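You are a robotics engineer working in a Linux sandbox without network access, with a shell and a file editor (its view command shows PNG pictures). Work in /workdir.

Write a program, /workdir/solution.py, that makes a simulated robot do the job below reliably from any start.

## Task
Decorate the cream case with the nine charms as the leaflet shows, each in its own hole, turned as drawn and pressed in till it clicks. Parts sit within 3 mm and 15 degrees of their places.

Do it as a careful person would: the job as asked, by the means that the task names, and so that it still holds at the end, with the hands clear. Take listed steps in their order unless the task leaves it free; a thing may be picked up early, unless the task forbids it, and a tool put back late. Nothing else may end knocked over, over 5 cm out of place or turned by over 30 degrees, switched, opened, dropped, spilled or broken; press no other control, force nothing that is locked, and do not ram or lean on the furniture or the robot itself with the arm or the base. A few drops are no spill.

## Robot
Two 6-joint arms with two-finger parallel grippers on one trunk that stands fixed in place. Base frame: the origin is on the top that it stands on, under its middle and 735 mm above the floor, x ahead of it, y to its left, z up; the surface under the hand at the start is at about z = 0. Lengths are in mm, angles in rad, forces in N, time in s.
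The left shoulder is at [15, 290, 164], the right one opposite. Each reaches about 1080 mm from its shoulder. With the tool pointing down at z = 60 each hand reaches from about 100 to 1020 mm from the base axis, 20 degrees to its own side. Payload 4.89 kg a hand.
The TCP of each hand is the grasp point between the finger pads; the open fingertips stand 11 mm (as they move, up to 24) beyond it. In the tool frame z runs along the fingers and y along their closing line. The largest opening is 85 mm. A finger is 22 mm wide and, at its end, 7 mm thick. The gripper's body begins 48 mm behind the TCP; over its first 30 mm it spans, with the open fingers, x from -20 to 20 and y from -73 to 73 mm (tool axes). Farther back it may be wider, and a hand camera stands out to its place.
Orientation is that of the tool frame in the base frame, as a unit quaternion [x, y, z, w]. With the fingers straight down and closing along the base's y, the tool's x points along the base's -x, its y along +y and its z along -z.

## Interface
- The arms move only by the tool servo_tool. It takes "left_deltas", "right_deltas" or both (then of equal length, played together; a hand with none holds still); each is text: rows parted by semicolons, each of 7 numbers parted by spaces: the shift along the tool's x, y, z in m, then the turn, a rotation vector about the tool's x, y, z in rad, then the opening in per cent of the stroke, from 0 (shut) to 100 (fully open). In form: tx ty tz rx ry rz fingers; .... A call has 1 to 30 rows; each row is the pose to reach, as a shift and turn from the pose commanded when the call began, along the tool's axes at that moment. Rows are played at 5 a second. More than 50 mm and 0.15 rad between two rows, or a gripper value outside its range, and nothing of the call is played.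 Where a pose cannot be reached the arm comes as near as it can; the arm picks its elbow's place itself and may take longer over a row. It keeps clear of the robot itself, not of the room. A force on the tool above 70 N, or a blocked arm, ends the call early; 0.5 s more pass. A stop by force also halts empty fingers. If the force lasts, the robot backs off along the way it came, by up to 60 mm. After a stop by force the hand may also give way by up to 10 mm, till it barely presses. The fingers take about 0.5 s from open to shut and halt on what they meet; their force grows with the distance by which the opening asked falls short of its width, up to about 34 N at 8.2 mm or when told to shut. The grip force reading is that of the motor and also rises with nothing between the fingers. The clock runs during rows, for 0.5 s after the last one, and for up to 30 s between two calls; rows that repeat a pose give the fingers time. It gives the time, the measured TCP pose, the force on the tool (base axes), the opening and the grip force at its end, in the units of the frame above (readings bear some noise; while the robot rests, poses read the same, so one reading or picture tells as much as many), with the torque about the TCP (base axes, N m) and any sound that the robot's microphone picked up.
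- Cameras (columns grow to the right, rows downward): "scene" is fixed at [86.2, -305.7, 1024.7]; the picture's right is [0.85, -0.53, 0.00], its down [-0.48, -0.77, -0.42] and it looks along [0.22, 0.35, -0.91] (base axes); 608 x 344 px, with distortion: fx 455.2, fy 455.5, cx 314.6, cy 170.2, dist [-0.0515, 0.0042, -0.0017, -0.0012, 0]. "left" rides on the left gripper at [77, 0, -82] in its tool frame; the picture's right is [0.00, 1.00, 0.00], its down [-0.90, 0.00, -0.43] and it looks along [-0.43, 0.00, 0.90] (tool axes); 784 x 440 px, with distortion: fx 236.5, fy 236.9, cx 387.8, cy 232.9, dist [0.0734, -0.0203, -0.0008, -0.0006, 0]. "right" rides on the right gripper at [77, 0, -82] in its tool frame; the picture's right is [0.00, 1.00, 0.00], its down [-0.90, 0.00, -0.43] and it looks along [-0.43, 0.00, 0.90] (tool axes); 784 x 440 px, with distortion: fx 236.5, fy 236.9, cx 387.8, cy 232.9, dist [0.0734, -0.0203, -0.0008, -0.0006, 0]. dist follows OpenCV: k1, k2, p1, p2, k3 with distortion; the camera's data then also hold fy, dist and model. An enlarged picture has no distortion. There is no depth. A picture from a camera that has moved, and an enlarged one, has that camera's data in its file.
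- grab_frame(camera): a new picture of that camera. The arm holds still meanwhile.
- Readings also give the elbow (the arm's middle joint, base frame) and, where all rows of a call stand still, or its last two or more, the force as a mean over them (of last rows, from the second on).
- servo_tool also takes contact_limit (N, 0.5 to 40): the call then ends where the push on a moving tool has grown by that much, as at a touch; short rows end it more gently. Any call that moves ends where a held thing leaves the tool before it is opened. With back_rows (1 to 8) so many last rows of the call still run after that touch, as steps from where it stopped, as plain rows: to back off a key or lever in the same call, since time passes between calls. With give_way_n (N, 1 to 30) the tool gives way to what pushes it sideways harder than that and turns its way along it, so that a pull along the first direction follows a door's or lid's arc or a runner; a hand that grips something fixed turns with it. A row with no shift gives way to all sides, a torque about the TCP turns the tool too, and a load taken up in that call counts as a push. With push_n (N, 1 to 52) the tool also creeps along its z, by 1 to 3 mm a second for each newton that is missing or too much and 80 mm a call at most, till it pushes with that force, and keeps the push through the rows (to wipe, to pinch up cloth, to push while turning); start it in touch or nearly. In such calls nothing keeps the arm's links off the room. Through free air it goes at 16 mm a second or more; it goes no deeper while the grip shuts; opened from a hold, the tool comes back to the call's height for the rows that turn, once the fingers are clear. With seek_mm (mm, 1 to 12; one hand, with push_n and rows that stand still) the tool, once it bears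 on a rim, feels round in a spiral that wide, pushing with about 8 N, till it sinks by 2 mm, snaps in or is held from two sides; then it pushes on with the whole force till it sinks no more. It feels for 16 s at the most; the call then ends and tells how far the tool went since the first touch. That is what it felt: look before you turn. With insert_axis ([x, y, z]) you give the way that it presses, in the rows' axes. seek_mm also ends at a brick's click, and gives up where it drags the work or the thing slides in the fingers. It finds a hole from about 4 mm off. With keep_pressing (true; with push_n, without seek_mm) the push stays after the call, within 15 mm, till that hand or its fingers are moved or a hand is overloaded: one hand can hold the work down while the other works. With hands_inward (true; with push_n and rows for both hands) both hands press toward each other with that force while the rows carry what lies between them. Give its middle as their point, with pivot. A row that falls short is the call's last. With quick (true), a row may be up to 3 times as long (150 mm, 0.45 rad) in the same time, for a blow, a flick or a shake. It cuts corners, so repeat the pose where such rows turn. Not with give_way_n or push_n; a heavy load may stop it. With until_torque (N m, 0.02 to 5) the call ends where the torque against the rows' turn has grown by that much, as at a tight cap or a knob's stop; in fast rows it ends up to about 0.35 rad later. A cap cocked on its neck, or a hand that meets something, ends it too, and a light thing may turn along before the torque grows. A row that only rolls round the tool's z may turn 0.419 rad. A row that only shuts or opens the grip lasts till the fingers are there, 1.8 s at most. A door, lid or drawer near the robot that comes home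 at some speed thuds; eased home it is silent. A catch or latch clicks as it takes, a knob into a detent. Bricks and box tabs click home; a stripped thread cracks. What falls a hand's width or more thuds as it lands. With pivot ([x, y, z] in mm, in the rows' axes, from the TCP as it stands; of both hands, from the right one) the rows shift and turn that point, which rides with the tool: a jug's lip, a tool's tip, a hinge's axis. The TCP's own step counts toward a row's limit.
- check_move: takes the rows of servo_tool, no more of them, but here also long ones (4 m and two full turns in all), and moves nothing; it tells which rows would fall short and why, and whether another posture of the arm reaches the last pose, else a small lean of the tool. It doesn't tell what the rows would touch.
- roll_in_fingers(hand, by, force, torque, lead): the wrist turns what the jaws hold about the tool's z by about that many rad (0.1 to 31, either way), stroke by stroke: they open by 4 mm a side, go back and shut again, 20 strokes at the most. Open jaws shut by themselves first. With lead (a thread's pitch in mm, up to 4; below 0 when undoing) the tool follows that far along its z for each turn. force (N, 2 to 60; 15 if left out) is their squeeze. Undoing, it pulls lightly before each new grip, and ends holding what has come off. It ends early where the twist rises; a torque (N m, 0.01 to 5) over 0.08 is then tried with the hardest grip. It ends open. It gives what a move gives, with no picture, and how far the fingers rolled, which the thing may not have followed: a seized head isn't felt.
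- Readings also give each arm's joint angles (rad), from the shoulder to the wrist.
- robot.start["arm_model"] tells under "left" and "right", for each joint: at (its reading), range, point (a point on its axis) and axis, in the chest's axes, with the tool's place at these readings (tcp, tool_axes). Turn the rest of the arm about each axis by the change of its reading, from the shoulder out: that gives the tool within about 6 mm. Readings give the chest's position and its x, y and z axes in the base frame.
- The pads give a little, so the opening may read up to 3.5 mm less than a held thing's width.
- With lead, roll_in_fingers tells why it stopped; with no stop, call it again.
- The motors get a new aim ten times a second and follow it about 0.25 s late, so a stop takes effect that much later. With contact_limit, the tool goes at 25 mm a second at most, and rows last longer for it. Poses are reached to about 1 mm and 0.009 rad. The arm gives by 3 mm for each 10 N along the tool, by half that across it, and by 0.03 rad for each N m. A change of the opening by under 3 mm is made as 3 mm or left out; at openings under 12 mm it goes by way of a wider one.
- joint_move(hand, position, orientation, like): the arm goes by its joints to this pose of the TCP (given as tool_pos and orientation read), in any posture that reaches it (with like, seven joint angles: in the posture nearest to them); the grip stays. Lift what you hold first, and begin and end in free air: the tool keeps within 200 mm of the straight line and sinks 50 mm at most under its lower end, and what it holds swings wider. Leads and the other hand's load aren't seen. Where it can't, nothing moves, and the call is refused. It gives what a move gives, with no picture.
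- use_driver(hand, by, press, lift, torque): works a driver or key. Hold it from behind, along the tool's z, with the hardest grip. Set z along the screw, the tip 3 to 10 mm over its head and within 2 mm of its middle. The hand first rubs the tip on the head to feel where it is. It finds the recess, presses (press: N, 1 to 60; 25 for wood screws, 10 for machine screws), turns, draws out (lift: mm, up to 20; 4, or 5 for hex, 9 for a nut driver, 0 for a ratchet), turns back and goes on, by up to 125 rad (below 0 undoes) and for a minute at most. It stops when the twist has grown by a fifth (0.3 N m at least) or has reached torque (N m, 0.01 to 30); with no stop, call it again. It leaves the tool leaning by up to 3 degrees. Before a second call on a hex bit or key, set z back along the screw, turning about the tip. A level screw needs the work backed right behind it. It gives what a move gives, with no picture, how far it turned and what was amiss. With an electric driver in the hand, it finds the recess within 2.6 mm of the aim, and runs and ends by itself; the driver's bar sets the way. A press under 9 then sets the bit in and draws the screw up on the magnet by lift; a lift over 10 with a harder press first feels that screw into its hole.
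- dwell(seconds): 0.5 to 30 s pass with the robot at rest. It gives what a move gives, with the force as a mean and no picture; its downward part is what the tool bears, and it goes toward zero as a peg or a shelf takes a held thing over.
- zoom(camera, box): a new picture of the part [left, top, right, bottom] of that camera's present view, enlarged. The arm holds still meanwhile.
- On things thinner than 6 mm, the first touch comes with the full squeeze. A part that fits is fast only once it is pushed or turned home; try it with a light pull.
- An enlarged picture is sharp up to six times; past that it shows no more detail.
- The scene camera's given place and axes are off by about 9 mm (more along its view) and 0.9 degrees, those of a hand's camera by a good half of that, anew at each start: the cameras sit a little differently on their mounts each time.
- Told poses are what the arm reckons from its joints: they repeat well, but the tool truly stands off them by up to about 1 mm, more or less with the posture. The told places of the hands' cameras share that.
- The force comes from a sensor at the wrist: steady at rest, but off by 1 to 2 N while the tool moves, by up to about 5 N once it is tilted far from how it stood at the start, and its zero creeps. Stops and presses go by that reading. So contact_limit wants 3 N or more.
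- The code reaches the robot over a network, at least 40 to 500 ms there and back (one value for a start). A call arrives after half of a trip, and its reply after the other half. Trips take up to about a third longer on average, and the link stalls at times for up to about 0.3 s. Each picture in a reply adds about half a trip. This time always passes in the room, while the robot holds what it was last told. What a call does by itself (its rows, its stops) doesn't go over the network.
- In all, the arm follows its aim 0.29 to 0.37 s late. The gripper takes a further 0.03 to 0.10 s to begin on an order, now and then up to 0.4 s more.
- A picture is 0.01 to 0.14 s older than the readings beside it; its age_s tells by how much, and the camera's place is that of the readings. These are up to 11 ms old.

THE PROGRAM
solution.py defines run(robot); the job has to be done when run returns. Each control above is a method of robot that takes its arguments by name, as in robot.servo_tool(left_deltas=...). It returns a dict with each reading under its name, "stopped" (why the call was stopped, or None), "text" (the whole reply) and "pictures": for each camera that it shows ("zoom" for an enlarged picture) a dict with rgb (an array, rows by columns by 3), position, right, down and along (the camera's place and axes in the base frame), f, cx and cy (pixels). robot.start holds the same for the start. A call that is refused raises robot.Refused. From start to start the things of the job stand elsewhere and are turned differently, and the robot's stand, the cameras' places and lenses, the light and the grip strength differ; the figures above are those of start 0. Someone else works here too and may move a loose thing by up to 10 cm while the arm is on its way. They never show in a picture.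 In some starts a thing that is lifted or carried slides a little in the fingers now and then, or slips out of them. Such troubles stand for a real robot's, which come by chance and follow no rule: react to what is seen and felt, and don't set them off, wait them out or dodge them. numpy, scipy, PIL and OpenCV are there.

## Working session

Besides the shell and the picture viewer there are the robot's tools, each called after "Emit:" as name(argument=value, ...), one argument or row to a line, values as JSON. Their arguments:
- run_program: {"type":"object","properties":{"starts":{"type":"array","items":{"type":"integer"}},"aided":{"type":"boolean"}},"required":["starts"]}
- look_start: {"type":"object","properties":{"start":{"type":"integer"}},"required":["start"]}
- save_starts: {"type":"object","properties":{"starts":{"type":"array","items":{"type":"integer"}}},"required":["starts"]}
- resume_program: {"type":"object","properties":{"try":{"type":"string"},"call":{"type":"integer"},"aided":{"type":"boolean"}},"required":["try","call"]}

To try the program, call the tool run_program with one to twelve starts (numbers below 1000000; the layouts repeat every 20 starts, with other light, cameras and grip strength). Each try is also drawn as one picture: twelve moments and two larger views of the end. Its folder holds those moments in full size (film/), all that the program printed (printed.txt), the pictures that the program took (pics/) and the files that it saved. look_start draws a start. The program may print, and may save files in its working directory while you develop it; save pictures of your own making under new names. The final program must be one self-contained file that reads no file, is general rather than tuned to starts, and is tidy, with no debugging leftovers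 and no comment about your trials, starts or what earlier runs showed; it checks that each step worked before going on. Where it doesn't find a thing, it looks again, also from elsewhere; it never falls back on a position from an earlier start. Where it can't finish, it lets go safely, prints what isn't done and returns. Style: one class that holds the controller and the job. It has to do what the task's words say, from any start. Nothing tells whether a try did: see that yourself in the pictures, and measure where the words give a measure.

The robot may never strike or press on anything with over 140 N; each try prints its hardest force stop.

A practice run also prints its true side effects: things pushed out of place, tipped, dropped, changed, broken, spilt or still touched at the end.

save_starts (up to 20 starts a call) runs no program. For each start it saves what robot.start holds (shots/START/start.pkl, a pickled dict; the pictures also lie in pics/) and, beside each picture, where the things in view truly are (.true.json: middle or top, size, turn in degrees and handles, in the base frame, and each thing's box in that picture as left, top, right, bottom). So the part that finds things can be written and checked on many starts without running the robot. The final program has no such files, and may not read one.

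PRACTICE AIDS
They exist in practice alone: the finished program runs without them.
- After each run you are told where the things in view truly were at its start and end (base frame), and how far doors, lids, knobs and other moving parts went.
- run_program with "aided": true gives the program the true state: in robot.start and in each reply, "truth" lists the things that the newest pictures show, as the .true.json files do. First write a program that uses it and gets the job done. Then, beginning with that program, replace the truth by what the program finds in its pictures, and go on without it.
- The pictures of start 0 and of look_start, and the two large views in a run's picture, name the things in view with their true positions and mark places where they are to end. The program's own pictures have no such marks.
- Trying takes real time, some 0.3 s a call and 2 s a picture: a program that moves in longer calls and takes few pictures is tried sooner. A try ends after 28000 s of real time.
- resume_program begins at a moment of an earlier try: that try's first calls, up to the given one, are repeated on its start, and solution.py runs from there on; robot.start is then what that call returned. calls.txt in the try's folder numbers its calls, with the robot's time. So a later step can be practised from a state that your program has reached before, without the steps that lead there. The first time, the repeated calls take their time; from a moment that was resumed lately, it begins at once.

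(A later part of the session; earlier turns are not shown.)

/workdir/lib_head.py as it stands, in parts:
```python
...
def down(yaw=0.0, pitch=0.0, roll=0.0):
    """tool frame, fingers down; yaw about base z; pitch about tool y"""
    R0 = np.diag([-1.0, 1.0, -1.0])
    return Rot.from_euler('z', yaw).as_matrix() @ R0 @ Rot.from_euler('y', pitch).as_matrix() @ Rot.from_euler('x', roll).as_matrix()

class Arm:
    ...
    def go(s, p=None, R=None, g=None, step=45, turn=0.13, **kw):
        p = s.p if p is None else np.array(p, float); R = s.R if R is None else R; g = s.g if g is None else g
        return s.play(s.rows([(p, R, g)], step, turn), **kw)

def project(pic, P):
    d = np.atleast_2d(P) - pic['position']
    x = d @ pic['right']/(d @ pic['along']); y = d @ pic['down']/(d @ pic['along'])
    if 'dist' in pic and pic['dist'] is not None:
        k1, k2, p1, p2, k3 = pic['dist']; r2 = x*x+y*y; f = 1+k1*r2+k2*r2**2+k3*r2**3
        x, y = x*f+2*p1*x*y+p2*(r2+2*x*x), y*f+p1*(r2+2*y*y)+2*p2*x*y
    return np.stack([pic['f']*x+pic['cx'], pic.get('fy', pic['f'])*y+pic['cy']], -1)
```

```bash
cd /workdir; ls runs/002_start0 runs/002_start0/pics; head -20 runs/002_start0/calls.txt
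```

```text
runs/002_start0:
calls.txt
film
film.png
pics
printed.txt
solution.py

runs/002_start0/pics:
000_left.json
000_left.png
000_right.json
000_right.png
000_scene.json
000_scene.png
002_left.json
002_left.png
003_zoom.json
003_zoom.png
011_right.json
011_right.png
012_zoom.json
012_zoom.png
019_left.json
019_left.png
020_zoom.json
020_zoom.png
025_left.json
025_left.png
026_zoom.json
026_zoom.png
031_left.json
031_left.png
032_zoom.json
032_zoom.png
039_right.json
039_right.png
040_zoom.json
040_zoom.png
048_left.json
048_left.png
049_zoom.json
049_zoom.png
056_right.json
056_right.png
057_zoom.json
057_zoom.png
064_left.json
064_left.png
065_zoom.json
065_zoom.png
070_left.json
070_left.png
071_zoom.json
071_zoom.png
076_left.json
076_left.png
077_zoom.json
077_zoom.png
1 1.7 s servo_tool
2 1.9 s grab_frame
3 2.1 s zoom
4 3.6 s servo_tool
5 6.7 s servo_tool
6 8.2 s servo_tool
7 10.4 s servo_tool
8 11.7 s servo_tool
9 11.9 s grab_frame
10 12.2 s zoom
11 14.0 s servo_tool
12 15.9 s servo_tool
13 17.1 s servo_tool
14 18.6 s servo_tool
15 20.0 s servo_tool
16 20.1 s grab_frame
17 20.4 s zoom
18 21.8 s servo_tool
19 23.2 s servo_tool
20 24.5 s servo_tool
```

View /workdir/runs/002_start0/film.png

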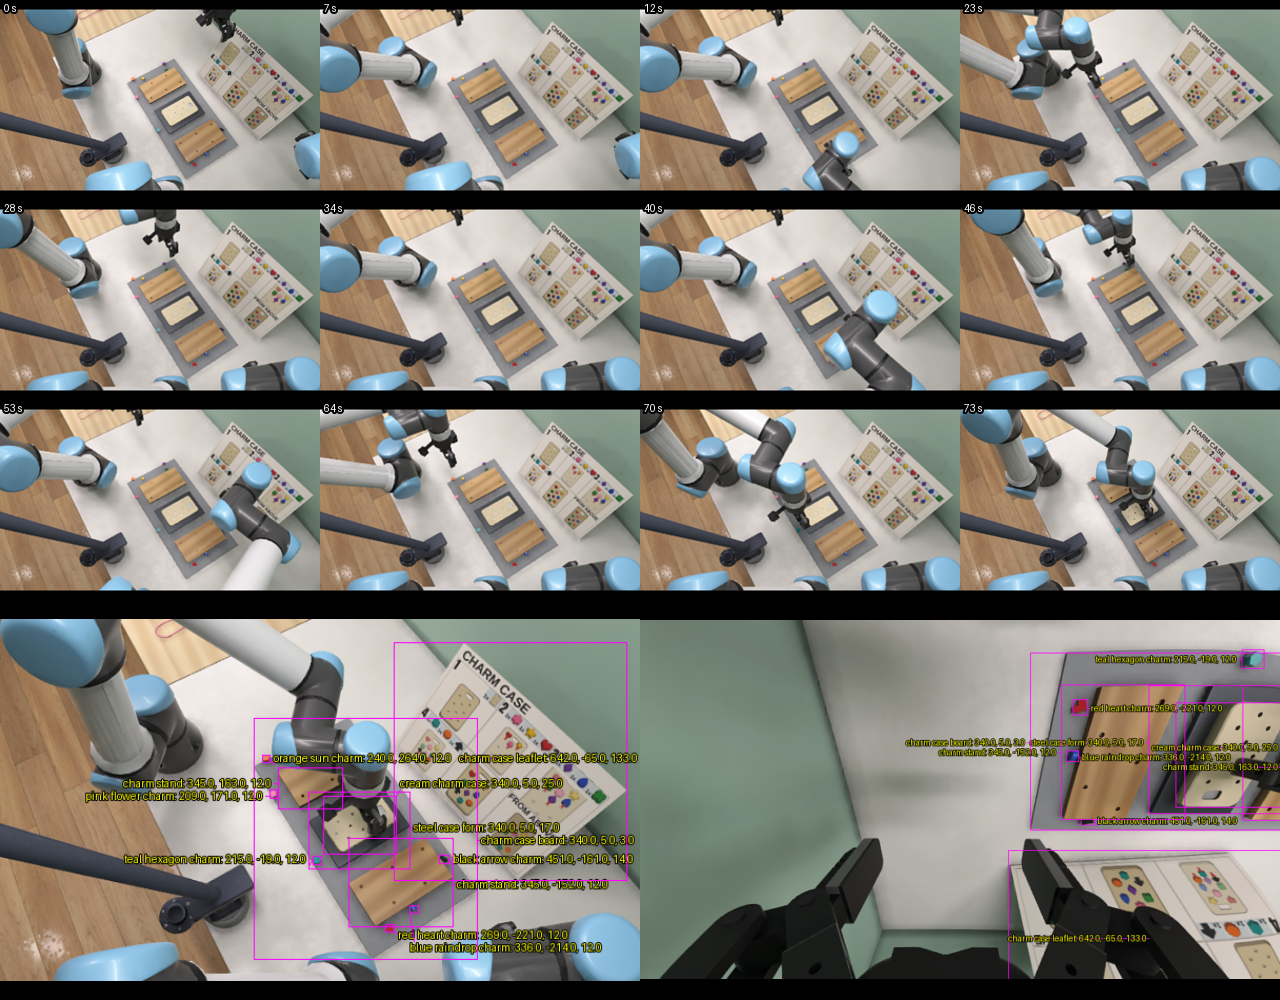

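```bash
cd /workdir; python3 -c "
import cv2,numpy as np,glob
d='runs/002_start0/pics/'
z=sorted(glob.glob(d+'*zoom.png'))
cv2.imwrite('v/a.png',cv2.resize(cv2.imread(z[0])[::-1,::-1],None,fx=2,fy=2,interpolation=cv2.INTER_CUBIC))
ims=[cv2.imread(f)[:,170:614] for f in z[1:10]]
cv2.imwrite('v/b.png',np.vstack([np.hstack(ims[r*3:r*3+3]) for r in range(3)]))
cv2.imwrite('v/c.png',np.vstack([cv2.imread(z[10])[:440],cv2.imread(d+'076_left.png')]))
"
```

```text
(no output)
```

View /workdir/v/a.png

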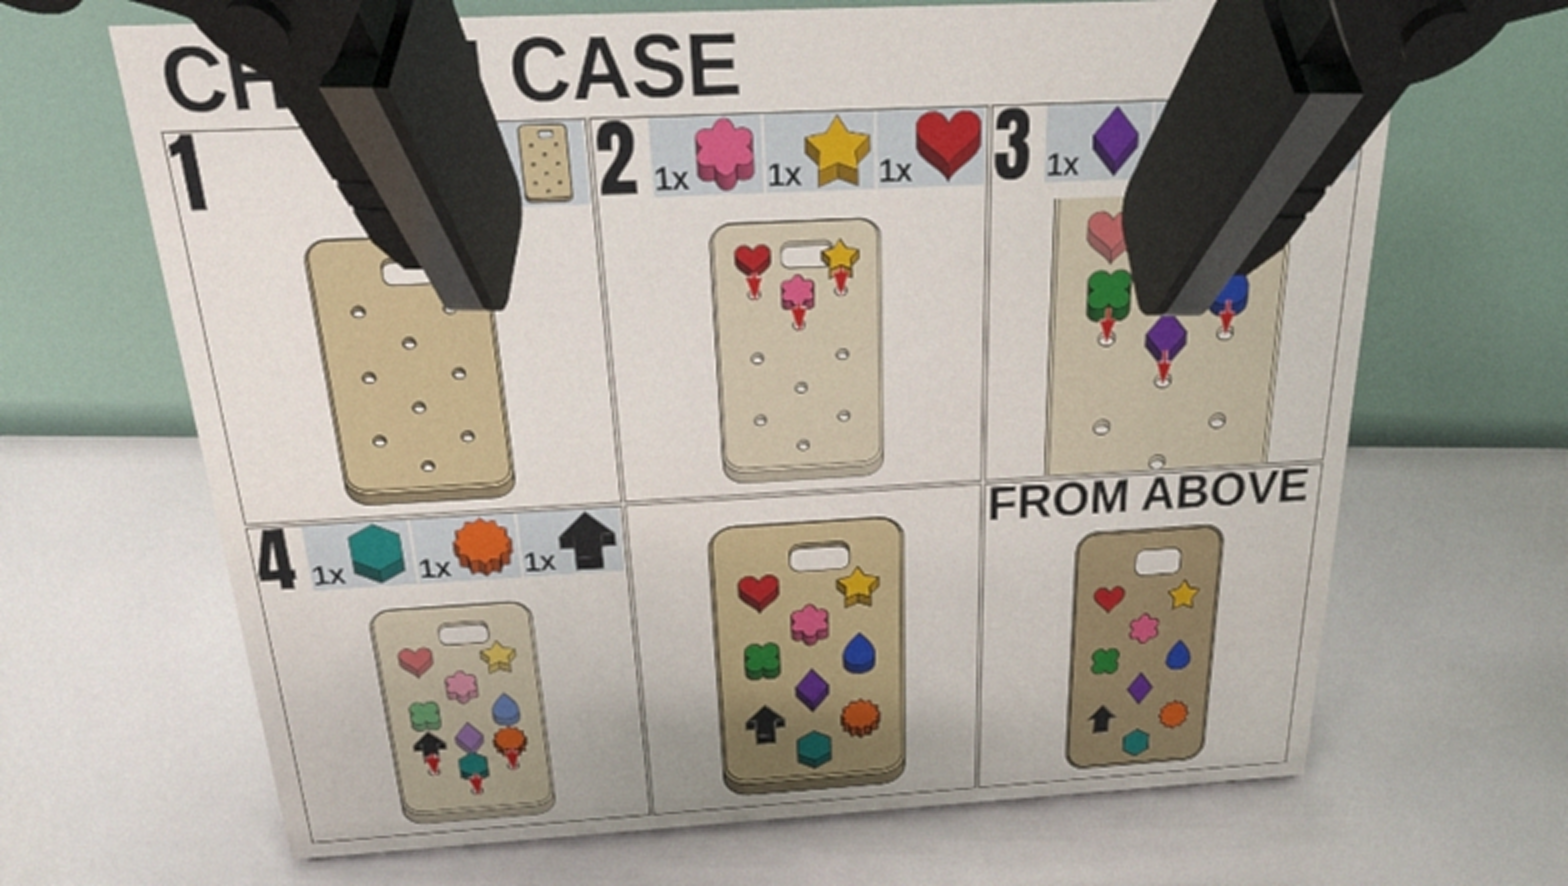

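View /workdir/v/b.png

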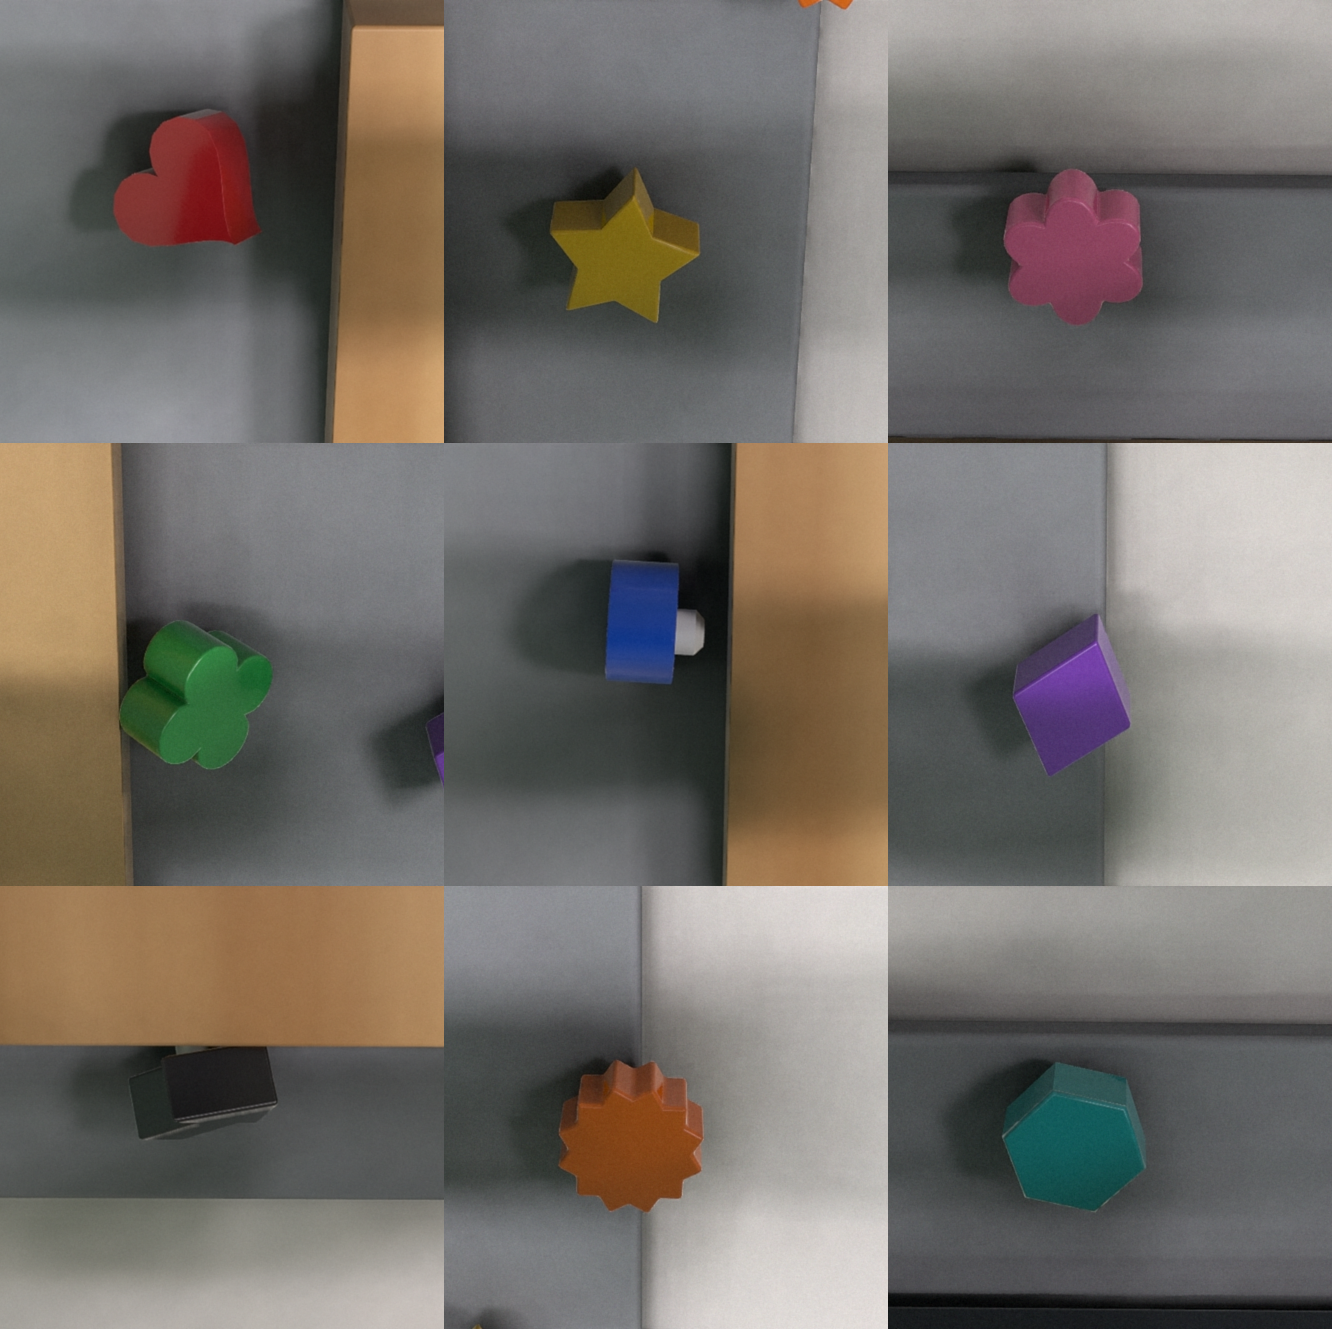

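View /workdir/v/c.png

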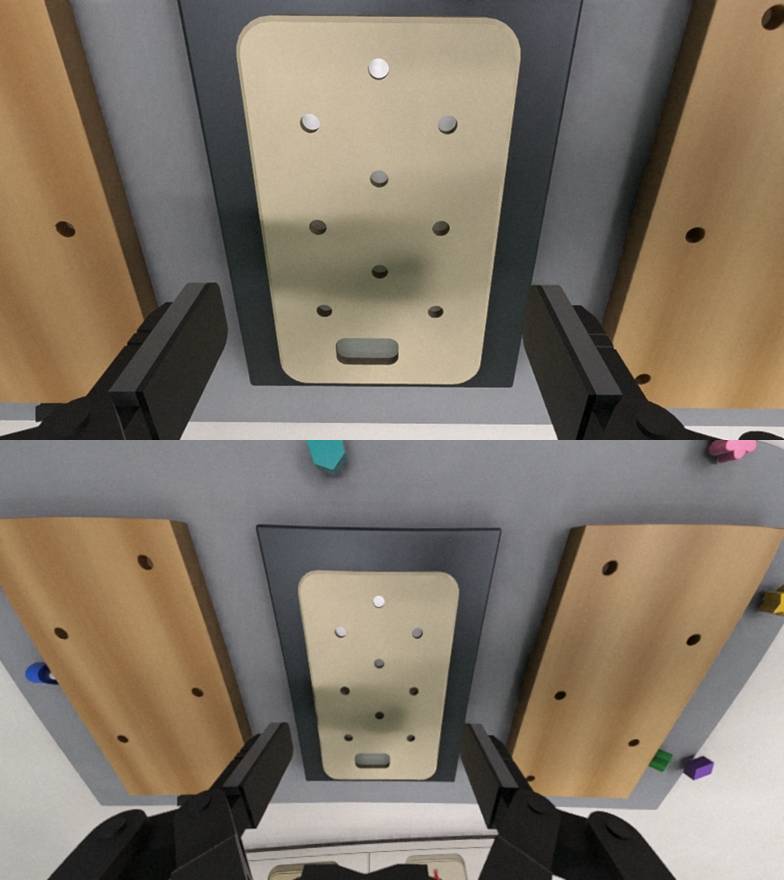

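```bash
cd /workdir; cat >> lib_head.py <<'EOF'

CAM = np.array([77.0, 0, -82.0])
def zoom_at(robot, A, P, half, store, tag):
    """zoom of half-width `half` px about the base point P"""
    pic0 = robot.start['pictures'][A.side]
    R = A.mR
    pic = dict(pic0, position=A.mp + R @ CAM, right=R @ [0, 1, 0], down=R @ [-0.9031, 0, -0.4294], along=R @ [-0.4294, 0, 0.9031])
    c = project(pic, P)[0]
    H, W = pic0['rgb'].shape[:2]
    hh = half*H/W
    c = np.clip(c, [half, hh], [W-half, H-hh])
    r = robot.zoom(camera=A.side, box=[int(c[0]-half), int(c[1]-hh), int(c[0]+half), int(c[1]+hh)])
    z = dict(r['pictures']['zoom']); z.update(tag=tag, side=A.side, tool_p=A.mp.copy(), tool_R=A.mR.copy(), q=A.last[A.side+'_joint angles'], opening=A.opening)
    store.append(z); return z
def grab(robot, A, store, tag):
    r = robot.grab_frame(camera=A.side)
    z = dict(r['pictures'][A.side]); z.update(tag=tag, side=A.side, tool_p=A.mp.copy(), tool_R=A.mR.copy(), q=A.last[A.side+'_joint angles'], opening=A.opening)
    store.append(z); return z
EOF
cat lib_head.py > solution.py; cat >> solution.py <<'EOF'

def run(robot):
    L = Arm(robot, 'left'); Rr = Arm(robot, 'right'); S = []
    T = {t['name']: t for t in robot.start['truth']}
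    L.go([L.p[0], L.p[1], 340]); L.go([350, 420, 340]); L.go([350, 420, 250]); Rr.go([350, -420, 250])
    C = np.array(T['cream charm case']['centre']) + [0, 0, 7]
    for A, sg in ((L, 1), (Rr, -1)):
        for yaw, pitch, h, off in [(0, 0, 90, 0), (0, 0.4, 100, 0), (0, -0.2, 110, 0), (1.2, 0, 100, 20), (-1.2, 0, 100, 20), (-2.4*sg, 0, 100, 20), (-1.6*sg, 0.4, 120, 0), (0, 0, 170, -20)]:
            R = down(yaw, pitch)
            p = C + [0, 0, h-32] + Rot.from_euler('z', yaw).apply([off+(40 if pitch > 0 else 0), 0, 0])
            A.go(p+[0, 0, 30], R, turn=0.14); A.go(p, R)
            zoom_at(robot, A, C, 200, S, 'case')
            if yaw == 0: grab(robot, A, S, 'casefull')
        A.go(C+[0, 0, 100], down())
        for g in (0, 20, 40, 100):
            A.go(g=g); A.go(g=g)
            zoom_at(robot, A, A.mp + A.mR @ [0, 0, 15], 80 if g < 30 else 160, S, 'fingers')
        for name, t in T.items():
            if not name.endswith(' charm'): continue
            P = np.array(t['centre'])
            if P[1]*sg < 0: continue
            for d in [(0, 0), (-70, 50), (-70, -50)]:
                A.go([P[0]+77+d[0], P[1]+d[1], 62], down()) if P[0] < 400 or d[0] else A.go([P[0]+57, P[1], 62], down())
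                zoom_at(robot, A, P, 62, S, name)
        A.go([350, sg*420, 250], down())
    pickle.dump((S, robot.start['truth']), open('shots.pkl', 'wb'))
EOF
```

```text
(no output)
```

Emit:
run_program(
  starts=[1,3],
  aided=true,
)

```text
start 1: the program ran to its end; ended at 157 s after 142 calls; force stops 1, the hardest at 70 N; side effects: none; picture: runs/003_start1/film.png
truly, at the start (base frame, mm): red heart charm middle [458.0, -139.0, 12.0], turned -89.0 degrees; yellow star charm middle [219.0, -81.0, 12.0], turned -177.0 degrees; pink flower charm middle [218.0, -202.0, 12.0], turned -48.0 degrees; green clover charm middle [355.0, 255.0, 12.0], turned 100.0 degrees; blue raindrop charm middle [394.0, -229.0, 12.0], turned -164.0 degrees; purple diamond charm middle [222.0, 228.0, 12.0], turned -69.0 degrees; black arrow charm middle [276.0, -269.0, 6.0], turned 43.0 degrees; orange sun charm middle [206.0, 151.0, 12.0], turned -34.0 degrees; teal hexagon charm middle [233.0, 99.0, 12.0], turned -32.0 degrees; charm case leaflet middle [637.0, -70.0, 133.0], turned -89.0 degrees; charm stand middle [345.0, -153.0, 12.0], turned -90.0 degrees; cream charm case middle [340.0, 5.0, 25.0], turned -90.0 degrees; steel case form middle [340.0, 5.0, 17.0], turned -90.0 degrees; charm case board middle [340.0, 5.0, 3.0], turned -90.0 degrees; charm stand middle [345.0, 163.0, 12.0], turned -90.0 degrees
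truly, at the end (base frame, mm): red heart charm middle [458.0, -139.0, 12.0], turned -89.0 degrees; yellow star charm middle [219.0, -81.0, 12.0], turned -177.0 degrees; pink flower charm middle [218.0, -202.0, 12.0], turned -48.0 degrees; green clover charm middle [355.0, 255.0, 12.0], turned 100.0 degrees; blue raindrop charm middle [394.0, -229.0, 12.0], turned -164.0 degrees; purple diamond charm middle [222.0, 228.0, 12.0], turned -69.0 degrees; black arrow charm middle [276.0, -269.0, 6.0], turned 43.0 degrees; orange sun charm middle [206.0, 151.0, 12.0], turned -34.0 degrees; teal hexagon charm middle [233.0, 99.0, 12.0], turned -32.0 degrees; charm stand middle [345.0, 163.0, 12.0], turned -90.0 degrees; charm stand middle [345.0, -153.0, 12.0], turned -90.0 degrees
STOP stopped in row 1 (right hand): the force on the tool passed its limit at 70 N (the readings are from after the stop); the commanded pose is now the measured one

start 3: the program ran to its end; ended at 140 s after 142 calls; force stops 2, the hardest at 81 N; side effects: none; picture: runs/003_start3/film.png
truly, at the start (base frame, mm): red heart charm middle [404.0, -238.0, 12.0], turned -67.0 degrees; yellow star charm middle [257.0, 270.0, 6.0], turned -178.0 degrees; pink flower charm middle [227.0, 155.0, 12.0], turned 106.0 degrees; green clover charm middle [387.0, 252.0, 12.0], turned 165.0 degrees; blue raindrop charm middle [491.0, -49.0, 6.0], turned -54.0 degrees; purple diamond charm middle [425.0, 130.0, 20.0], turned -30.0 degrees; black arrow charm middle [360.0, -297.0, 6.0], turned 76.0 degrees; orange sun charm middle [250.0, 225.0, 12.0], turned 178.0 degrees; teal hexagon charm middle [352.0, 252.0, 12.0], turned 28.0 degrees; charm case leaflet middle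 [615.0, 52.0, 133.0], turned -91.0 degrees; charm stand middle [345.0, 163.0, 12.0], turned -90.0 degrees; cream charm case middle [340.0, 5.0, 25.0], turned -90.0 degrees; steel case form middle [340.0, 5.0, 17.0], turned -90.0 degrees; charm case board middle [340.0, 5.0, 3.0], turned -90.0 degrees; charm stand middle [345.0, -152.0, 12.0], turned -90.0 degrees
truly, at the end (base frame, mm): red heart charm middle [404.0, -238.0, 12.0], turned -67.0 degrees; yellow star charm middle [257.0, 270.0, 6.0], turned -178.0 degrees; pink flower charm middle [227.0, 155.0, 12.0], turned 106.0 degrees; green clover charm middle [387.0, 252.0, 12.0], turned 165.0 degrees; blue raindrop charm middle [491.0, -49.0, 6.0], turned -54.0 degrees; purple diamond charm middle [425.0, 130.0, 20.0], turned -30.0 degrees; black arrow charm middle [360.0, -297.0, 6.0], turned 76.0 degrees; orange sun charm middle [250.0, 225.0, 12.0], turned 178.0 degrees; teal hexagon charm middle [352.0, 252.0, 12.0], turned 28.0 degrees; charm stand middle [345.0, 163.0, 12.0], turned -90.0 degrees; charm stand middle [345.0, -152.0, 12.0], turned -90.0 degrees
STOP stopped in row 1 (right hand): the force on the tool passed its limit at 81 N (the readings are from after the stop); the commanded pose is now the measured one
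STOP stopped in row 1 (right hand): the force on the tool passed its limit at 70 N (the readings are from after the stop); the commanded pose is now the measured one
```

```bash
cd /workdir; ls runs/003_start3; cat > t1.py <<'EOF'
import pickle,numpy as np
for run in ['003_start1','003_start3']:
    S,T=pickle.load(open(f'runs/{run}/shots.pkl','rb'))
    for s in S:
        if s['side']=='right' and s['tag'].endswith('charm'): print(run,s['tag'],s['tool_p'])
for s in S:
    print(s['side'],s['tag'],np.round(s['tool_R'].T@(s['position']-s['tool_p']),1),np.round(s['tool_R'].T@s['along'],4), s['opening']) if s['tag'] in('case','fingers') else 0
EOF
python3 t1.py; python3 -c "
import pickle,cv2,numpy as np
S,T=pickle.load(open('runs/003_start3/shots.pkl','rb'))
ims=[cv2.resize(s['rgb'][:440,:,::-1],(522,293)) for s in S if s['tag'] in('case','fingers') and s['side']=='left']
cv2.imwrite('v/a.png',np.vstack([np.hstack(ims[r*3:r*3+3]) for r in range(4)]))
"
```

```text
calls.txt
film
film.png
pics
printed.txt
shots.pkl
solution.py
003_start1 red heart charm [ 514.8 -140.3   61.2]
003_start1 red heart charm [464.3 -89.1  60.9]
003_start1 red heart charm [ 464.6 -189.4   61.4]
003_start1 yellow star charm [295.5 -81.5  61.4]
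003_start1 yellow star charm [226.  -31.5  61.4]
003_start1 yellow star charm [ 225.  -131.3   62. ]
003_start1 pink flower charm [ 294.7 -203.2   61.2]
003_start1 pink flower charm [ 224.2 -152.4   61.7]
003_start1 pink flower charm [ 224.1 -252.1   60.9]
003_start1 blue raindrop charm [ 471.2 -229.4   61. ]
003_start1 blue raindrop charm [ 400.6 -179.7   60.7]
003_start1 blue raindrop charm [ 400.3 -279.6   60.3]
003_start1 black arrow charm [ 352.8 -269.5   60.6]
003_start1 black arrow charm [ 282.1 -219.8   60.6]
003_start1 black arrow charm [ 282.7 -319.1   60.4]
003_start3 red heart charm [ 461.  -238.1   60.8]
003_start3 red heart charm [ 410.7 -188.5   61. ]
003_start3 red heart charm [ 410.6 -288.4   60.1]
003_start3 blue raindrop charm [547.5 -49.2  63.2]
003_start3 blue raindrop charm [497.5   0.7  63. ]
003_start3 blue raindrop charm [497.3 -99.   62.3]
003_start3 black arrow charm [ 436.9 -297.1   60.1]
003_start3 black arrow charm [ 366.7 -247.4   60.1]
003_start3 black arrow charm [ 366.9 -346.6   59. ]
left case [ 77.1   0.7 -82.5] [-0.4321  0.0015  0.9018] 85.1
left case [ 77.5   0.6 -82.1] [-0.4316  0.0019  0.9021] 85.1
left case [ 77.4   0.8 -82.8] [-4.313e-01  7.000e-04  9.022e-01] 85.1
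left case [ 76.2   0.2 -82.4] [-0.4316  0.0016  0.902 ] 85.1
left case [ 77.8   0.1 -82.3] [-4.293e-01  9.000e-04  9.032e-01] 85.1
left case [ 77.2  -0.7 -82.5] [-0.4266 -0.001   0.9045] 85.1
left case [ 78.1  -0.6 -82.2] [-0.429   0.001   0.9033] 85.1
left case [ 77.4   1.  -82.2] [-4.323e-01  9.000e-04  9.018e-01] 85.1
left fingers [ 77.4   0.6 -82.7] [-0.4312  0.0014  0.9023] 0.0
left fingers [ 77.4   0.7 -82.7] [-0.4312  0.0015  0.9023] 16.8
left fingers [ 77.4   0.7 -82.7] [-0.4312  0.0015  0.9023] 33.9
left fingers [ 77.4   0.7 -82.6] [-0.4312  0.0015  0.9023] 85.1
right case [ 76.3   0.4 -82.4] [-0.4304  0.002   0.9027] 85.1
right case [ 76.9   0.5 -82.7] [-4.316e-01  4.000e-04  9.021e-01] 85.1
right case [ 76.4   0.8 -82.4] [-0.4306  0.0017  0.9025] 85.1
right case [ 75.9   0.1 -82. ] [-4.327e-01 -8.000e-04  9.016e-01] 85.1
right case [ 77.2   0.7 -82.5] [-0.4281  0.0014  0.9037] 85.1
right case [ 77.7   0.2 -82.3] [-4.288e-01 -6.000e-04  9.034e-01] 85.1
right case [ 77.8  -0.1 -82.6] [-4.289e-01 -7.000e-04  9.034e-01] 85.1
right case [ 77.9  -0.2 -82.6] [-4.274e-01 -4.000e-04  9.041e-01] 86.1
right fingers [ 77.9   0.  -82.7] [-0.4284 -0.0011  0.9036] 0.0
right fingers [ 77.9   0.  -82.6] [-0.4288 -0.0013  0.9034] 16.8
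right fingers [ 78.   -0.1 -82.6] [-0.4288 -0.0013  0.9034] 33.6
right fingers [ 77.9   0.  -82.7] [-0.429  -0.0013  0.9033] 84.8
```

View /workdir/v/a.png

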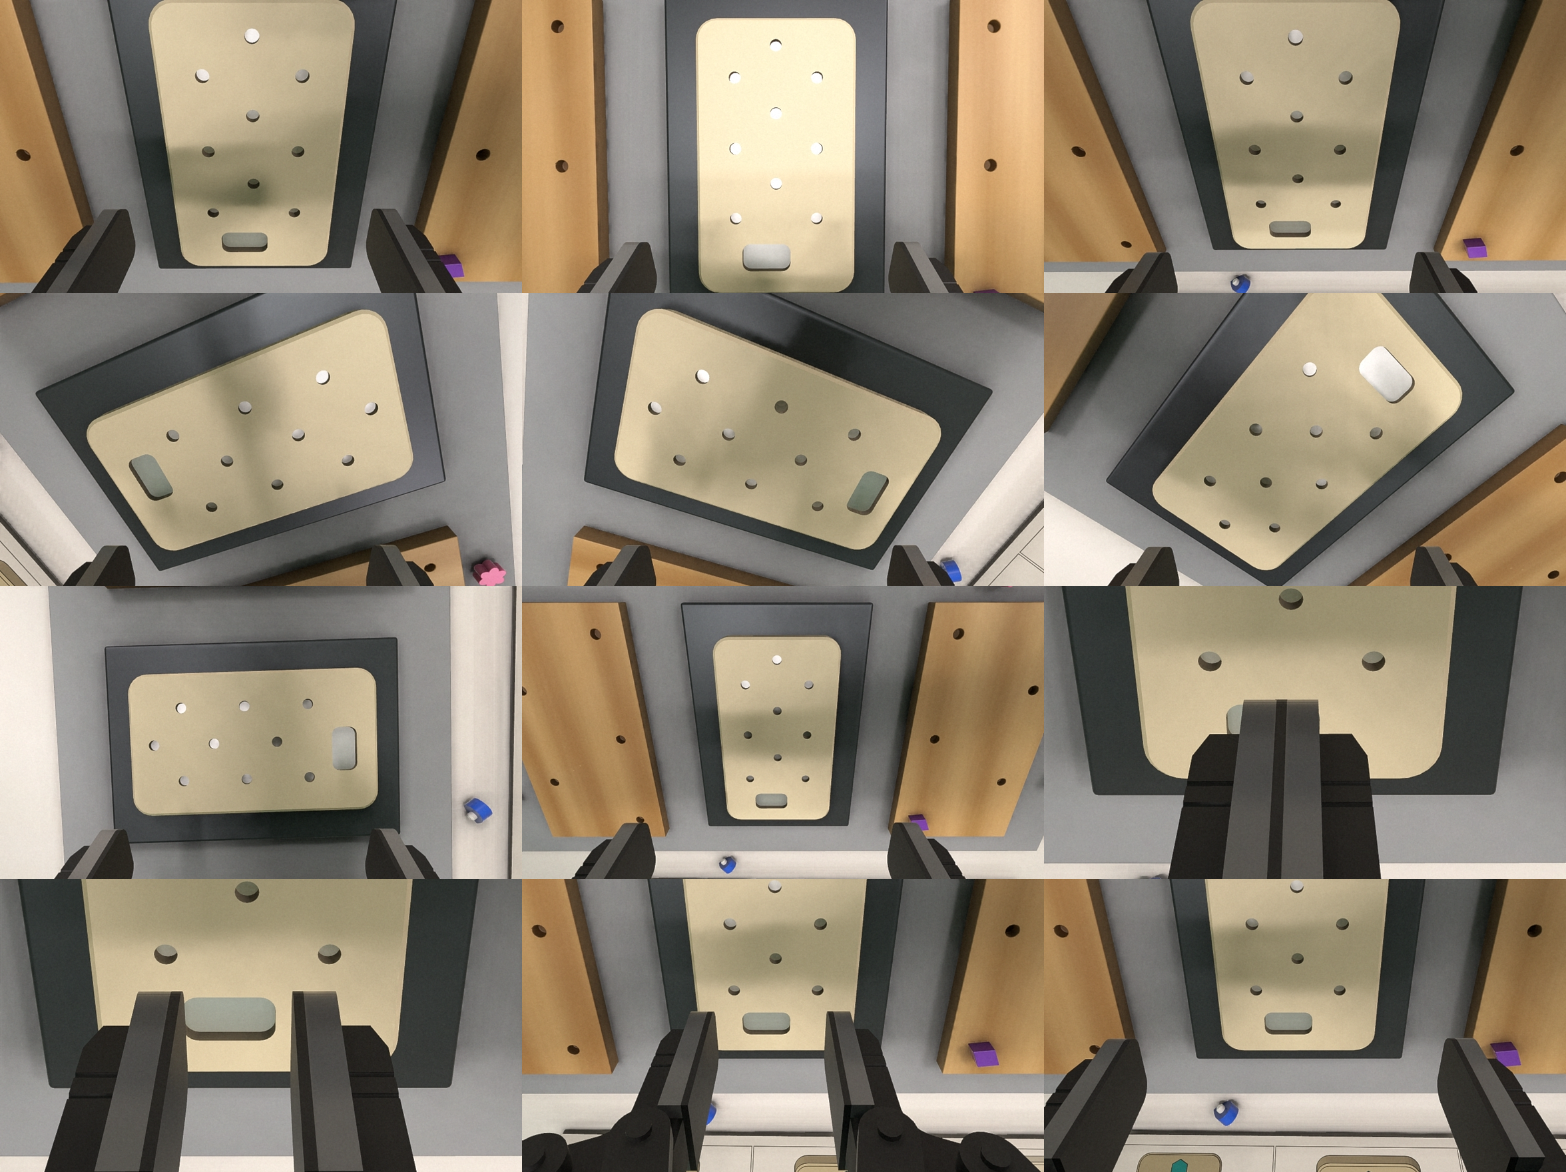

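```bash
cd /workdir; sed -n 60,100p runs/003_start3/calls.txt | tr '\n' ';'; python3 - <<'EOF'
import pickle,numpy as np
from scipy.spatial.transform import Rotation as Rot
for run in ['003_start1','003_start3']:
    S,T=pickle.load(open(f'runs/{run}/shots.pkl','rb'))
    for s in S:
        if s['side']=='right' and s['tag'] in('case',): print(run,s['tag'],s['tool_p'],s['q'], Rot.from_matrix(s['tool_R']@np.diag([-1,1,-1])).as_euler('zyx').round(2))
EOF
```

```text
60 62.3 s servo_tool;61 62.5 s zoom;62 63.9 s servo_tool;63 64.0 s zoom;64 65.5 s servo_tool;65 65.6 s zoom;66 66.9 s servo_tool;67 67.0 s zoom;68 68.5 s servo_tool;69 68.6 s zoom;70 70.2 s servo_tool;71 70.3 s zoom;72 71.6 s servo_tool;73 71.7 s zoom;74 73.2 s servo_tool;75 73.3 s zoom;76 75.2 s servo_tool;77 75.3 s zoom;78 76.6 s servo_tool;79 76.7 s zoom;80 78.2 s servo_tool;81 78.3 s zoom;82 80.5 s servo_tool;83 83.5 s servo_tool;84 84.5 s servo_tool;85 84.6 s zoom;86 84.8 s grab_frame;87 86.3 s servo_tool;88 87.3 s servo_tool;89 87.4 s zoom;90 87.5 s grab_frame;91 89.4 s servo_tool;92 90.4 s servo_tool;93 90.5 s zoom;94 90.7 s grab_frame;95 93.4 s servo_tool;96 94.4 s servo_tool;97 94.5 s zoom;98 99.0 s servo_tool;99 100.0 s servo_tool;100 100.1 s zoom;003_start1 case [340.    4.9  89.5] [0.723, 0.208, 0.0, 2.049, 2.257, 1.571, 0.723] [-0.  0. -0.]
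003_start1 case [380.1   5.3  99.9] [0.572, 0.363, 0.0, 1.758, 1.775, 1.361, 0.536] [-0.   0.4 -0. ]
003_start1 case [339.8   4.8 109.5] [0.789, 0.154, 0.0, 2.112, 2.407, 1.71, 0.78] [ 0.  -0.2 -0. ]
003_start1 case [347.   23.9 100.1] [0.742, 0.234, 0.0, 1.981, 2.211, 1.571, -0.457] [ 1.2  0.  -0. ]
003_start1 case [347.  -13.5  99.8] [0.684, 0.166, 0.0, 2.068, 2.238, 1.571, 1.883] [-1.2 -0.   0. ]
003_start1 case [337.9  -0.5  82.9] [0.716, 0.206, 0.0, 2.073, 2.279, 1.569, 3.056] [-2.34  0.    0.  ]
003_start1 case [329.9  -9.4  55.5] [0.712, 0.232, 0.0, 2.135, 2.368, 1.569, 3.061] [-2.35 -0.    0.  ]
003_start1 case [332.5  -8.5  41.8] [0.71, 0.265, 0.0, 2.14, 2.407, 1.569, 3.06] [-2.35 -0.    0.  ]
003_start3 case [339.2   5.2  91.2] [0.723, 0.204, 0.0, 2.049, 2.253, 1.573, 0.723] [ 0. -0. -0.]
003_start3 case [379.6   5.  101. ] [0.571, 0.36, 0.0, 1.758, 1.773, 1.36, 0.531] [ 0.   0.4 -0. ]
003_start3 case [339.9   5.2 110.7] [0.789, 0.152, 0.0, 2.11, 2.402, 1.709, 0.778] [ 0.  -0.2  0. ]
003_start3 case [347.2  23.4 101.4] [0.737, 0.23, 0.0, 1.981, 2.21, 1.566, -0.464] [1.2  0.01 0.  ]
003_start3 case [346.3 -13.7 101.3] [0.682, 0.162, 0.0, 2.068, 2.232, 1.569, 1.881] [-1.2 -0.   0. ]
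003_start3 case [ 3.382e+02 -3.000e-01  8.400e+01] [0.716, 0.206, 0.0, 2.07, 2.276, 1.569, 3.06] [-2.34  0.    0.  ]
003_start3 case [330.2  -9.3  56.7] [0.712, 0.23, 0.0, 2.131, 2.363, 1.569, 3.056] [-2.34  0.    0.  ]
003_start3 case [331.2  -9.2  42.3] [0.71, 0.26, 0.0, 2.149, 2.417, 1.567, 3.065] [-2.36 -0.    0.01]
```

View /workdir/runs/003_start3/film.png

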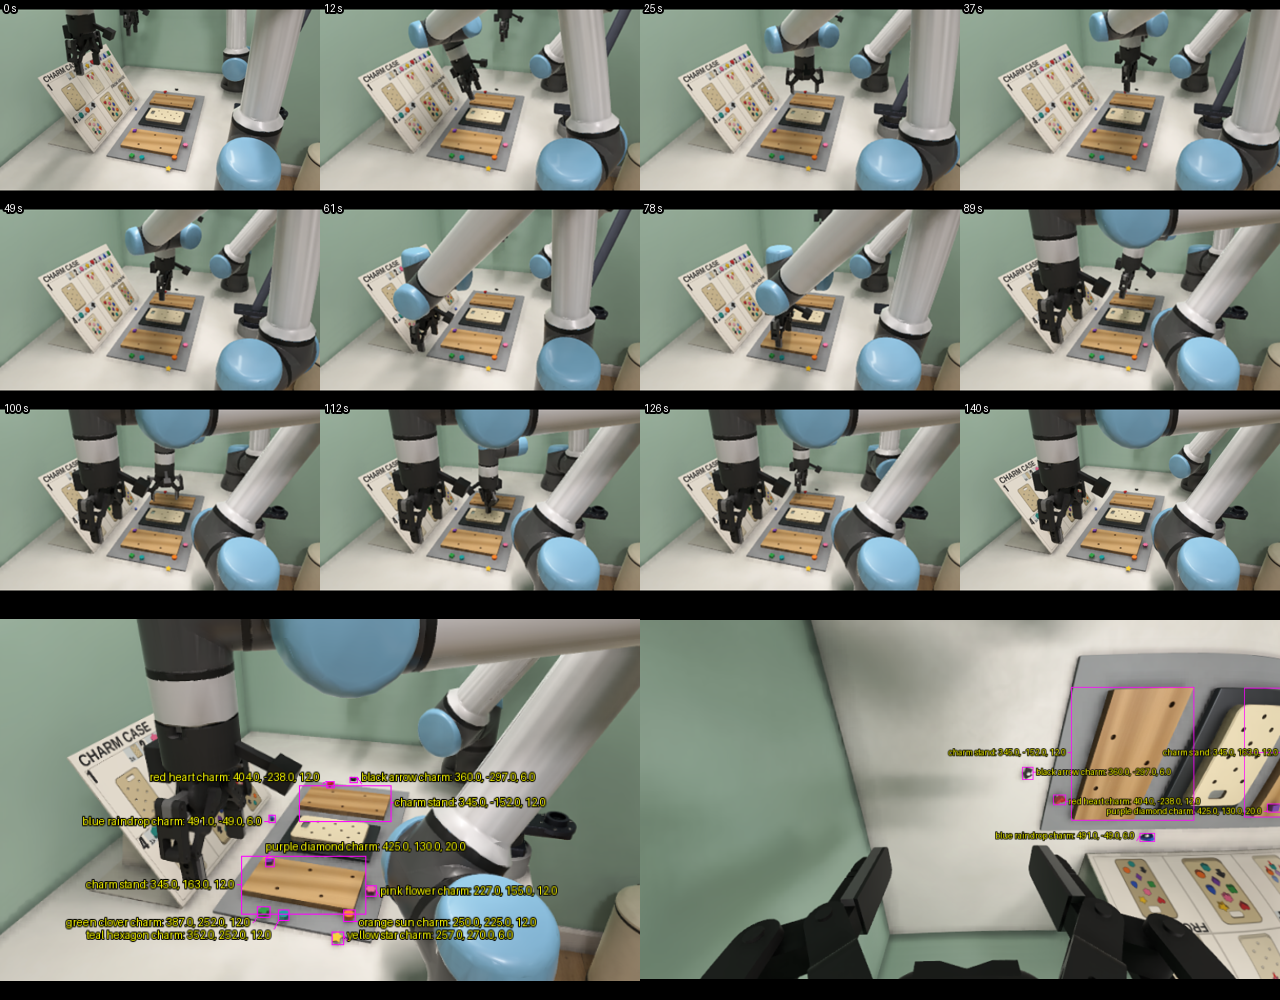

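```bash
cd /workdir; cat > geo.py <<'EOF'
import pickle,numpy as np,cv2
from scipy.spatial.transform import Rotation as Rot
from scipy.optimize import least_squares
from scipy.ndimage import map_coordinates
from lib_head import project
def corrected(s,c):
    A=np.array([s['right'],s['down'],s['along']]).T
    u,_,vt=np.linalg.svd(A); A=u@vt
    B=A@Rot.from_rotvec(c[3:6]).as_matrix()
    return dict(s,position=s['position']+A@c[:3],right=B[:,0],down=B[:,1],along=B[:,2])
def ortho(s,x0,y0,z,hx,hy,res):
    xs=x0+hx-np.arange(int(2*hx/res))*res; ys=y0+hy-np.arange(int(2*hy/res))*res
    X,Y=np.meshgrid(xs,ys,indexing='ij'); P=np.stack([X,Y,np.full_like(X,z)],-1).reshape(-1,3)
    uv=project(s,P).reshape(X.shape+(2,)).astype(np.float32)
    return cv2.remap(s['rgb'],uv[...,0],uv[...,1],cv2.INTER_LINEAR),xs,ys
def holefind(s,P,rad,rng):
    res=0.15
    im,xs,ys=ortho(s,P[0],P[1],P[2],rng+rad+2,rng+rad+2,res)
    if (im.sum(-1)==0).mean()>0.05: return None
    g=cv2.GaussianBlur(np.log(im.astype(np.float32)+8),(0,0),1.5)
    g=np.dstack([g.mean(-1),3*(g[...,0]-g[...,2])])
    gx=cv2.Sobel(g,cv2.CV_32F,1,0)/8; gy=cv2.Sobel(g,cv2.CV_32F,0,1)/8
    acc=0
    for a in np.arange(48)*np.pi/24:
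        d=np.sqrt(((gx*np.cos(a)+gy*np.sin(a))**2).sum(-1)); d=d/(d+0.03)
        M=np.float32([[1,0,rad/res*np.cos(a)],[0,1,rad/res*np.sin(a)]])
        acc=acc+cv2.warpAffine(d.astype(np.float32),M,d.shape[::-1],flags=cv2.INTER_LINEAR|cv2.WARP_INVERSE_MAP)/48
    i,j=np.unravel_index(acc.argmax(),acc.shape)
    return np.array([xs[i],ys[j],P[2]]),acc.max()
EOF
cat > t2.py <<'EOF'
from geo import *
for run in ['003_start1','003_start3']:
  S,T=pickle.load(open(f'runs/{run}/shots.pkl','rb'))
  C=np.array([340,5,32.])
  H0=np.array([(38,22),(38,-22),(19,0),(0,22),(0,-22),(-19,0),(-38,22),(-38,-22),(-57,0)],float)
  for side in ['left','right']:
    V=[s for s in S if s['tag']=='case' and s['side']==side][:8 if side=='left' else 6]
    if run=='003_start1' and side=='left':
        im,xs,ys=ortho(V[1],340,5,32,90,60,0.2); cv2.imwrite('v/a.png',im[...,::-1])
    c=np.zeros(6); H=np.c_[H0+C[:2],np.full(9,32.)]
    for it in range(4):
        obs=[]
        for k,s in enumerate(V):
            sc=corrected(s,c)
            for h in range(9):
                r=holefind(sc,H[h],2.9,9 if it==0 else 3)
                if r and r[1]>0.3: obs.append((k,h,project(sc,r[0])[0],r[1]))
        def res(x):
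            cs=[corrected(s,x[:6]) for s in V]; Hh=np.c_[x[7:].reshape(9,2),np.full(9,x[6])]
            return np.concatenate([project(cs[k],Hh[h])[0]-uv for k,h,uv,_ in obs])
        o=least_squares(res,np.r_[c,H[0,2],H[:,:2].ravel()],loss='soft_l1')
        c=o.x[:6]; H=np.c_[o.x[7:].reshape(9,2),np.full(9,o.x[6])]
    print(run,side,len(obs),'rms px',np.sqrt(np.mean(o.fun**2)).round(2),'cam',c[:3].round(2),np.degrees(c[3:]).round(2),'z',H[0,2].round(2))
    print((H[:,:2]-C[:2]).round(2).tolist())
    f=o.fun.reshape(-1,2); ks=np.array([o_[0] for o_ in obs]); print('  per view',[f[ks==k].mean(0).round(1).tolist() for k in range(len(V))])
    print('  rad',[(r,np.mean([holefind(corrected(V[1],c),h,r,2)[1] for h in H]).round(2)) for r in (2.4,2.6,2.7,2.8,2.9,3.0,3.1,3.2)])
    pickle.dump(c,open(f'cal_{run}_{side}.pkl','wb'))
EOF
python3 t2.py
```

```text
003_start1 left 72 rms px 0.55 cam [-7.18 -0.58 -2.14] [-0.2   0.57  0.28] z 32.6
[[32.78, 22.57], [32.58, -21.42], [13.65, 0.61], [-5.24, 22.61], [-5.44, -21.34], [-24.27, 0.75], [-43.09, 22.86], [-43.31, -21.19], [-60.37, 0.89]]
  per view [[-0.0, 0.1], [0.2, -0.3], [-0.1, -0.5], [-0.4, 0.4], [-0.0, -0.2], [0.6, 0.2], [-0.4, 0.0], [0.2, 0.4]]
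  rad [(2.4, np.float32(0.61)), (2.6, np.float32(0.7)), (2.7, np.float32(0.72)), (2.8, np.float32(0.74)), (2.9, np.float32(0.74)), (3.0, np.float32(0.74)), (3.1, np.float32(0.74)), (3.2, np.float32(0.73))]
003_start1 right 52 rms px 0.5 cam [-6.54  5.56  1.91] [ 0.27 -0.31 -0.25] z 31.74
[[32.41, 22.17], [32.52, -21.4], [13.59, 0.25], [-5.27, 22.11], [-5.07, -21.52], [-23.93, 0.29], [-42.94, 21.97], [-42.86, -21.68], [-59.77, 0.14]]
  per view [[-0.2, 0.3], [-0.0, 0.1], [0.5, 0.2], [0.1, -0.2], [-0.5, -0.1], [0.1, -0.2]]
  rad [(2.4, np.float32(0.62)), (2.6, np.float32(0.73)), (2.7, np.float32(0.77)), (2.8, np.float32(0.79)), (2.9, np.float32(0.8)), (3.0, np.float32(0.8)), (3.1, np.float32(0.79)), (3.2, np.float32(0.78))]
003_start3 left 72 rms px 0.56 cam [ 3.95 -5.88  4.29] [-0.01  0.13 -0.19] z 32.64
[[32.58, 23.2], [32.62, -20.39], [13.7, 1.32], [-5.14, 22.94], [-5.05, -20.62], [-23.84, 1.15], [-42.67, 22.96], [-42.57, -20.75], [-59.73, 1.05]]
  per view [[0.1, -0.1], [-0.1, -0.1], [0.4, 0.4], [-0.1, -0.5], [-0.1, -0.2], [-0.2, -0.0], [-0.1, 0.5], [-0.0, 0.0]]
  rad [(2.4, np.float32(0.6)), (2.6, np.float32(0.71)), (2.7, np.float32(0.74)), (2.8, np.float32(0.76)), (2.9, np.float32(0.76)), (3.0, np.float32(0.76)), (3.1, np.float32(0.76)), (3.2, np.float32(0.75))]
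003_start3 right 54 rms px 0.63 cam [-3.46  2.4  -1.55] [0.66 0.64 0.64] z 32.52
[[34.26, 23.27], [34.15, -20.76], [15.14, 1.17], [-3.86, 23.22], [-3.8, -20.71], [-22.71, 1.16], [-41.89, 23.19], [-41.7, -20.8], [-58.92, 1.14]]
  per view [[0.2, -0.1], [0.5, 0.3], [-0.4, 0.3], [0.1, -0.6], [0.2, 0.4], [-0.5, 0.0]]
  rad [(2.4, np.float32(0.63)), (2.6, np.float32(0.7)), (2.7, np.float32(0.73)), (2.8, np.float32(0.74)), (2.9, np.float32(0.75)), (3.0, np.float32(0.75)), (3.1, np.float32(0.74)), (3.2, np.float32(0.74))]
```

```bash
cd /workdir; cat > t3.py <<'EOF'
from geo import *
run='003_start1'
S,T=pickle.load(open(f'runs/{run}/shots.pkl','rb')); T={t['name']:t for t in T}
ims=[]
for n,t in T.items():
    if not n.endswith(' charm'): continue
    s=[s for s in S if s['tag']==n][0]
    s=corrected(s,pickle.load(open(f'cal_{run}_{s["side"]}.pkl','rb')))
    z=t['centre'][2]+6+(0.6 if s['side']=='left' else -0.2)
    res=0.06;h=14
    g=np.arange(-h,h,res); U,V=np.meshgrid(g,-g); a=np.radians(t['yaw'])
    P=np.stack([t['centre'][0]+U*np.cos(a)-V*np.sin(a),t['centre'][1]+U*np.sin(a)+V*np.cos(a),np.full_like(U,z)],-1).reshape(-1,3)
    uv=project(s,P).reshape(U.shape+(2,)).astype(np.float32)
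    im=cv2.remap(s['rgb'],uv[...,0],uv[...,1],cv2.INTER_CUBIC)[...,::-1].copy()
    im=(255*(im/255.)**0.7).astype(np.uint8)
    for k in range(-10,11,5):
        for m in range(-10,11,5): cv2.drawMarker(im,(int((k+h)/res),int((m+h)/res)),(255,255,255),cv2.MARKER_CROSS,5)
    ims.append(im); print(n,t['size'])
cv2.imwrite('v/a.png',np.vstack([np.hstack(ims[r*3:r*3+3]) for r in range(3)]))
EOF
python3 t3.py
```

```text
red heart charm [18.0, 16.0, 12.0]
yellow star charm [19.0, 18.0, 12.0]
pink flower charm [17.0, 18.0, 12.0]
green clover charm [16.0, 16.0, 12.0]
blue raindrop charm [15.0, 19.0, 12.0]
purple diamond charm [15.0, 21.0, 12.0]
black arrow charm [18.0, 18.0, 12.0]
orange sun charm [19.0, 19.0, 12.0]
teal hexagon charm [16.0, 18.0, 12.0]
```

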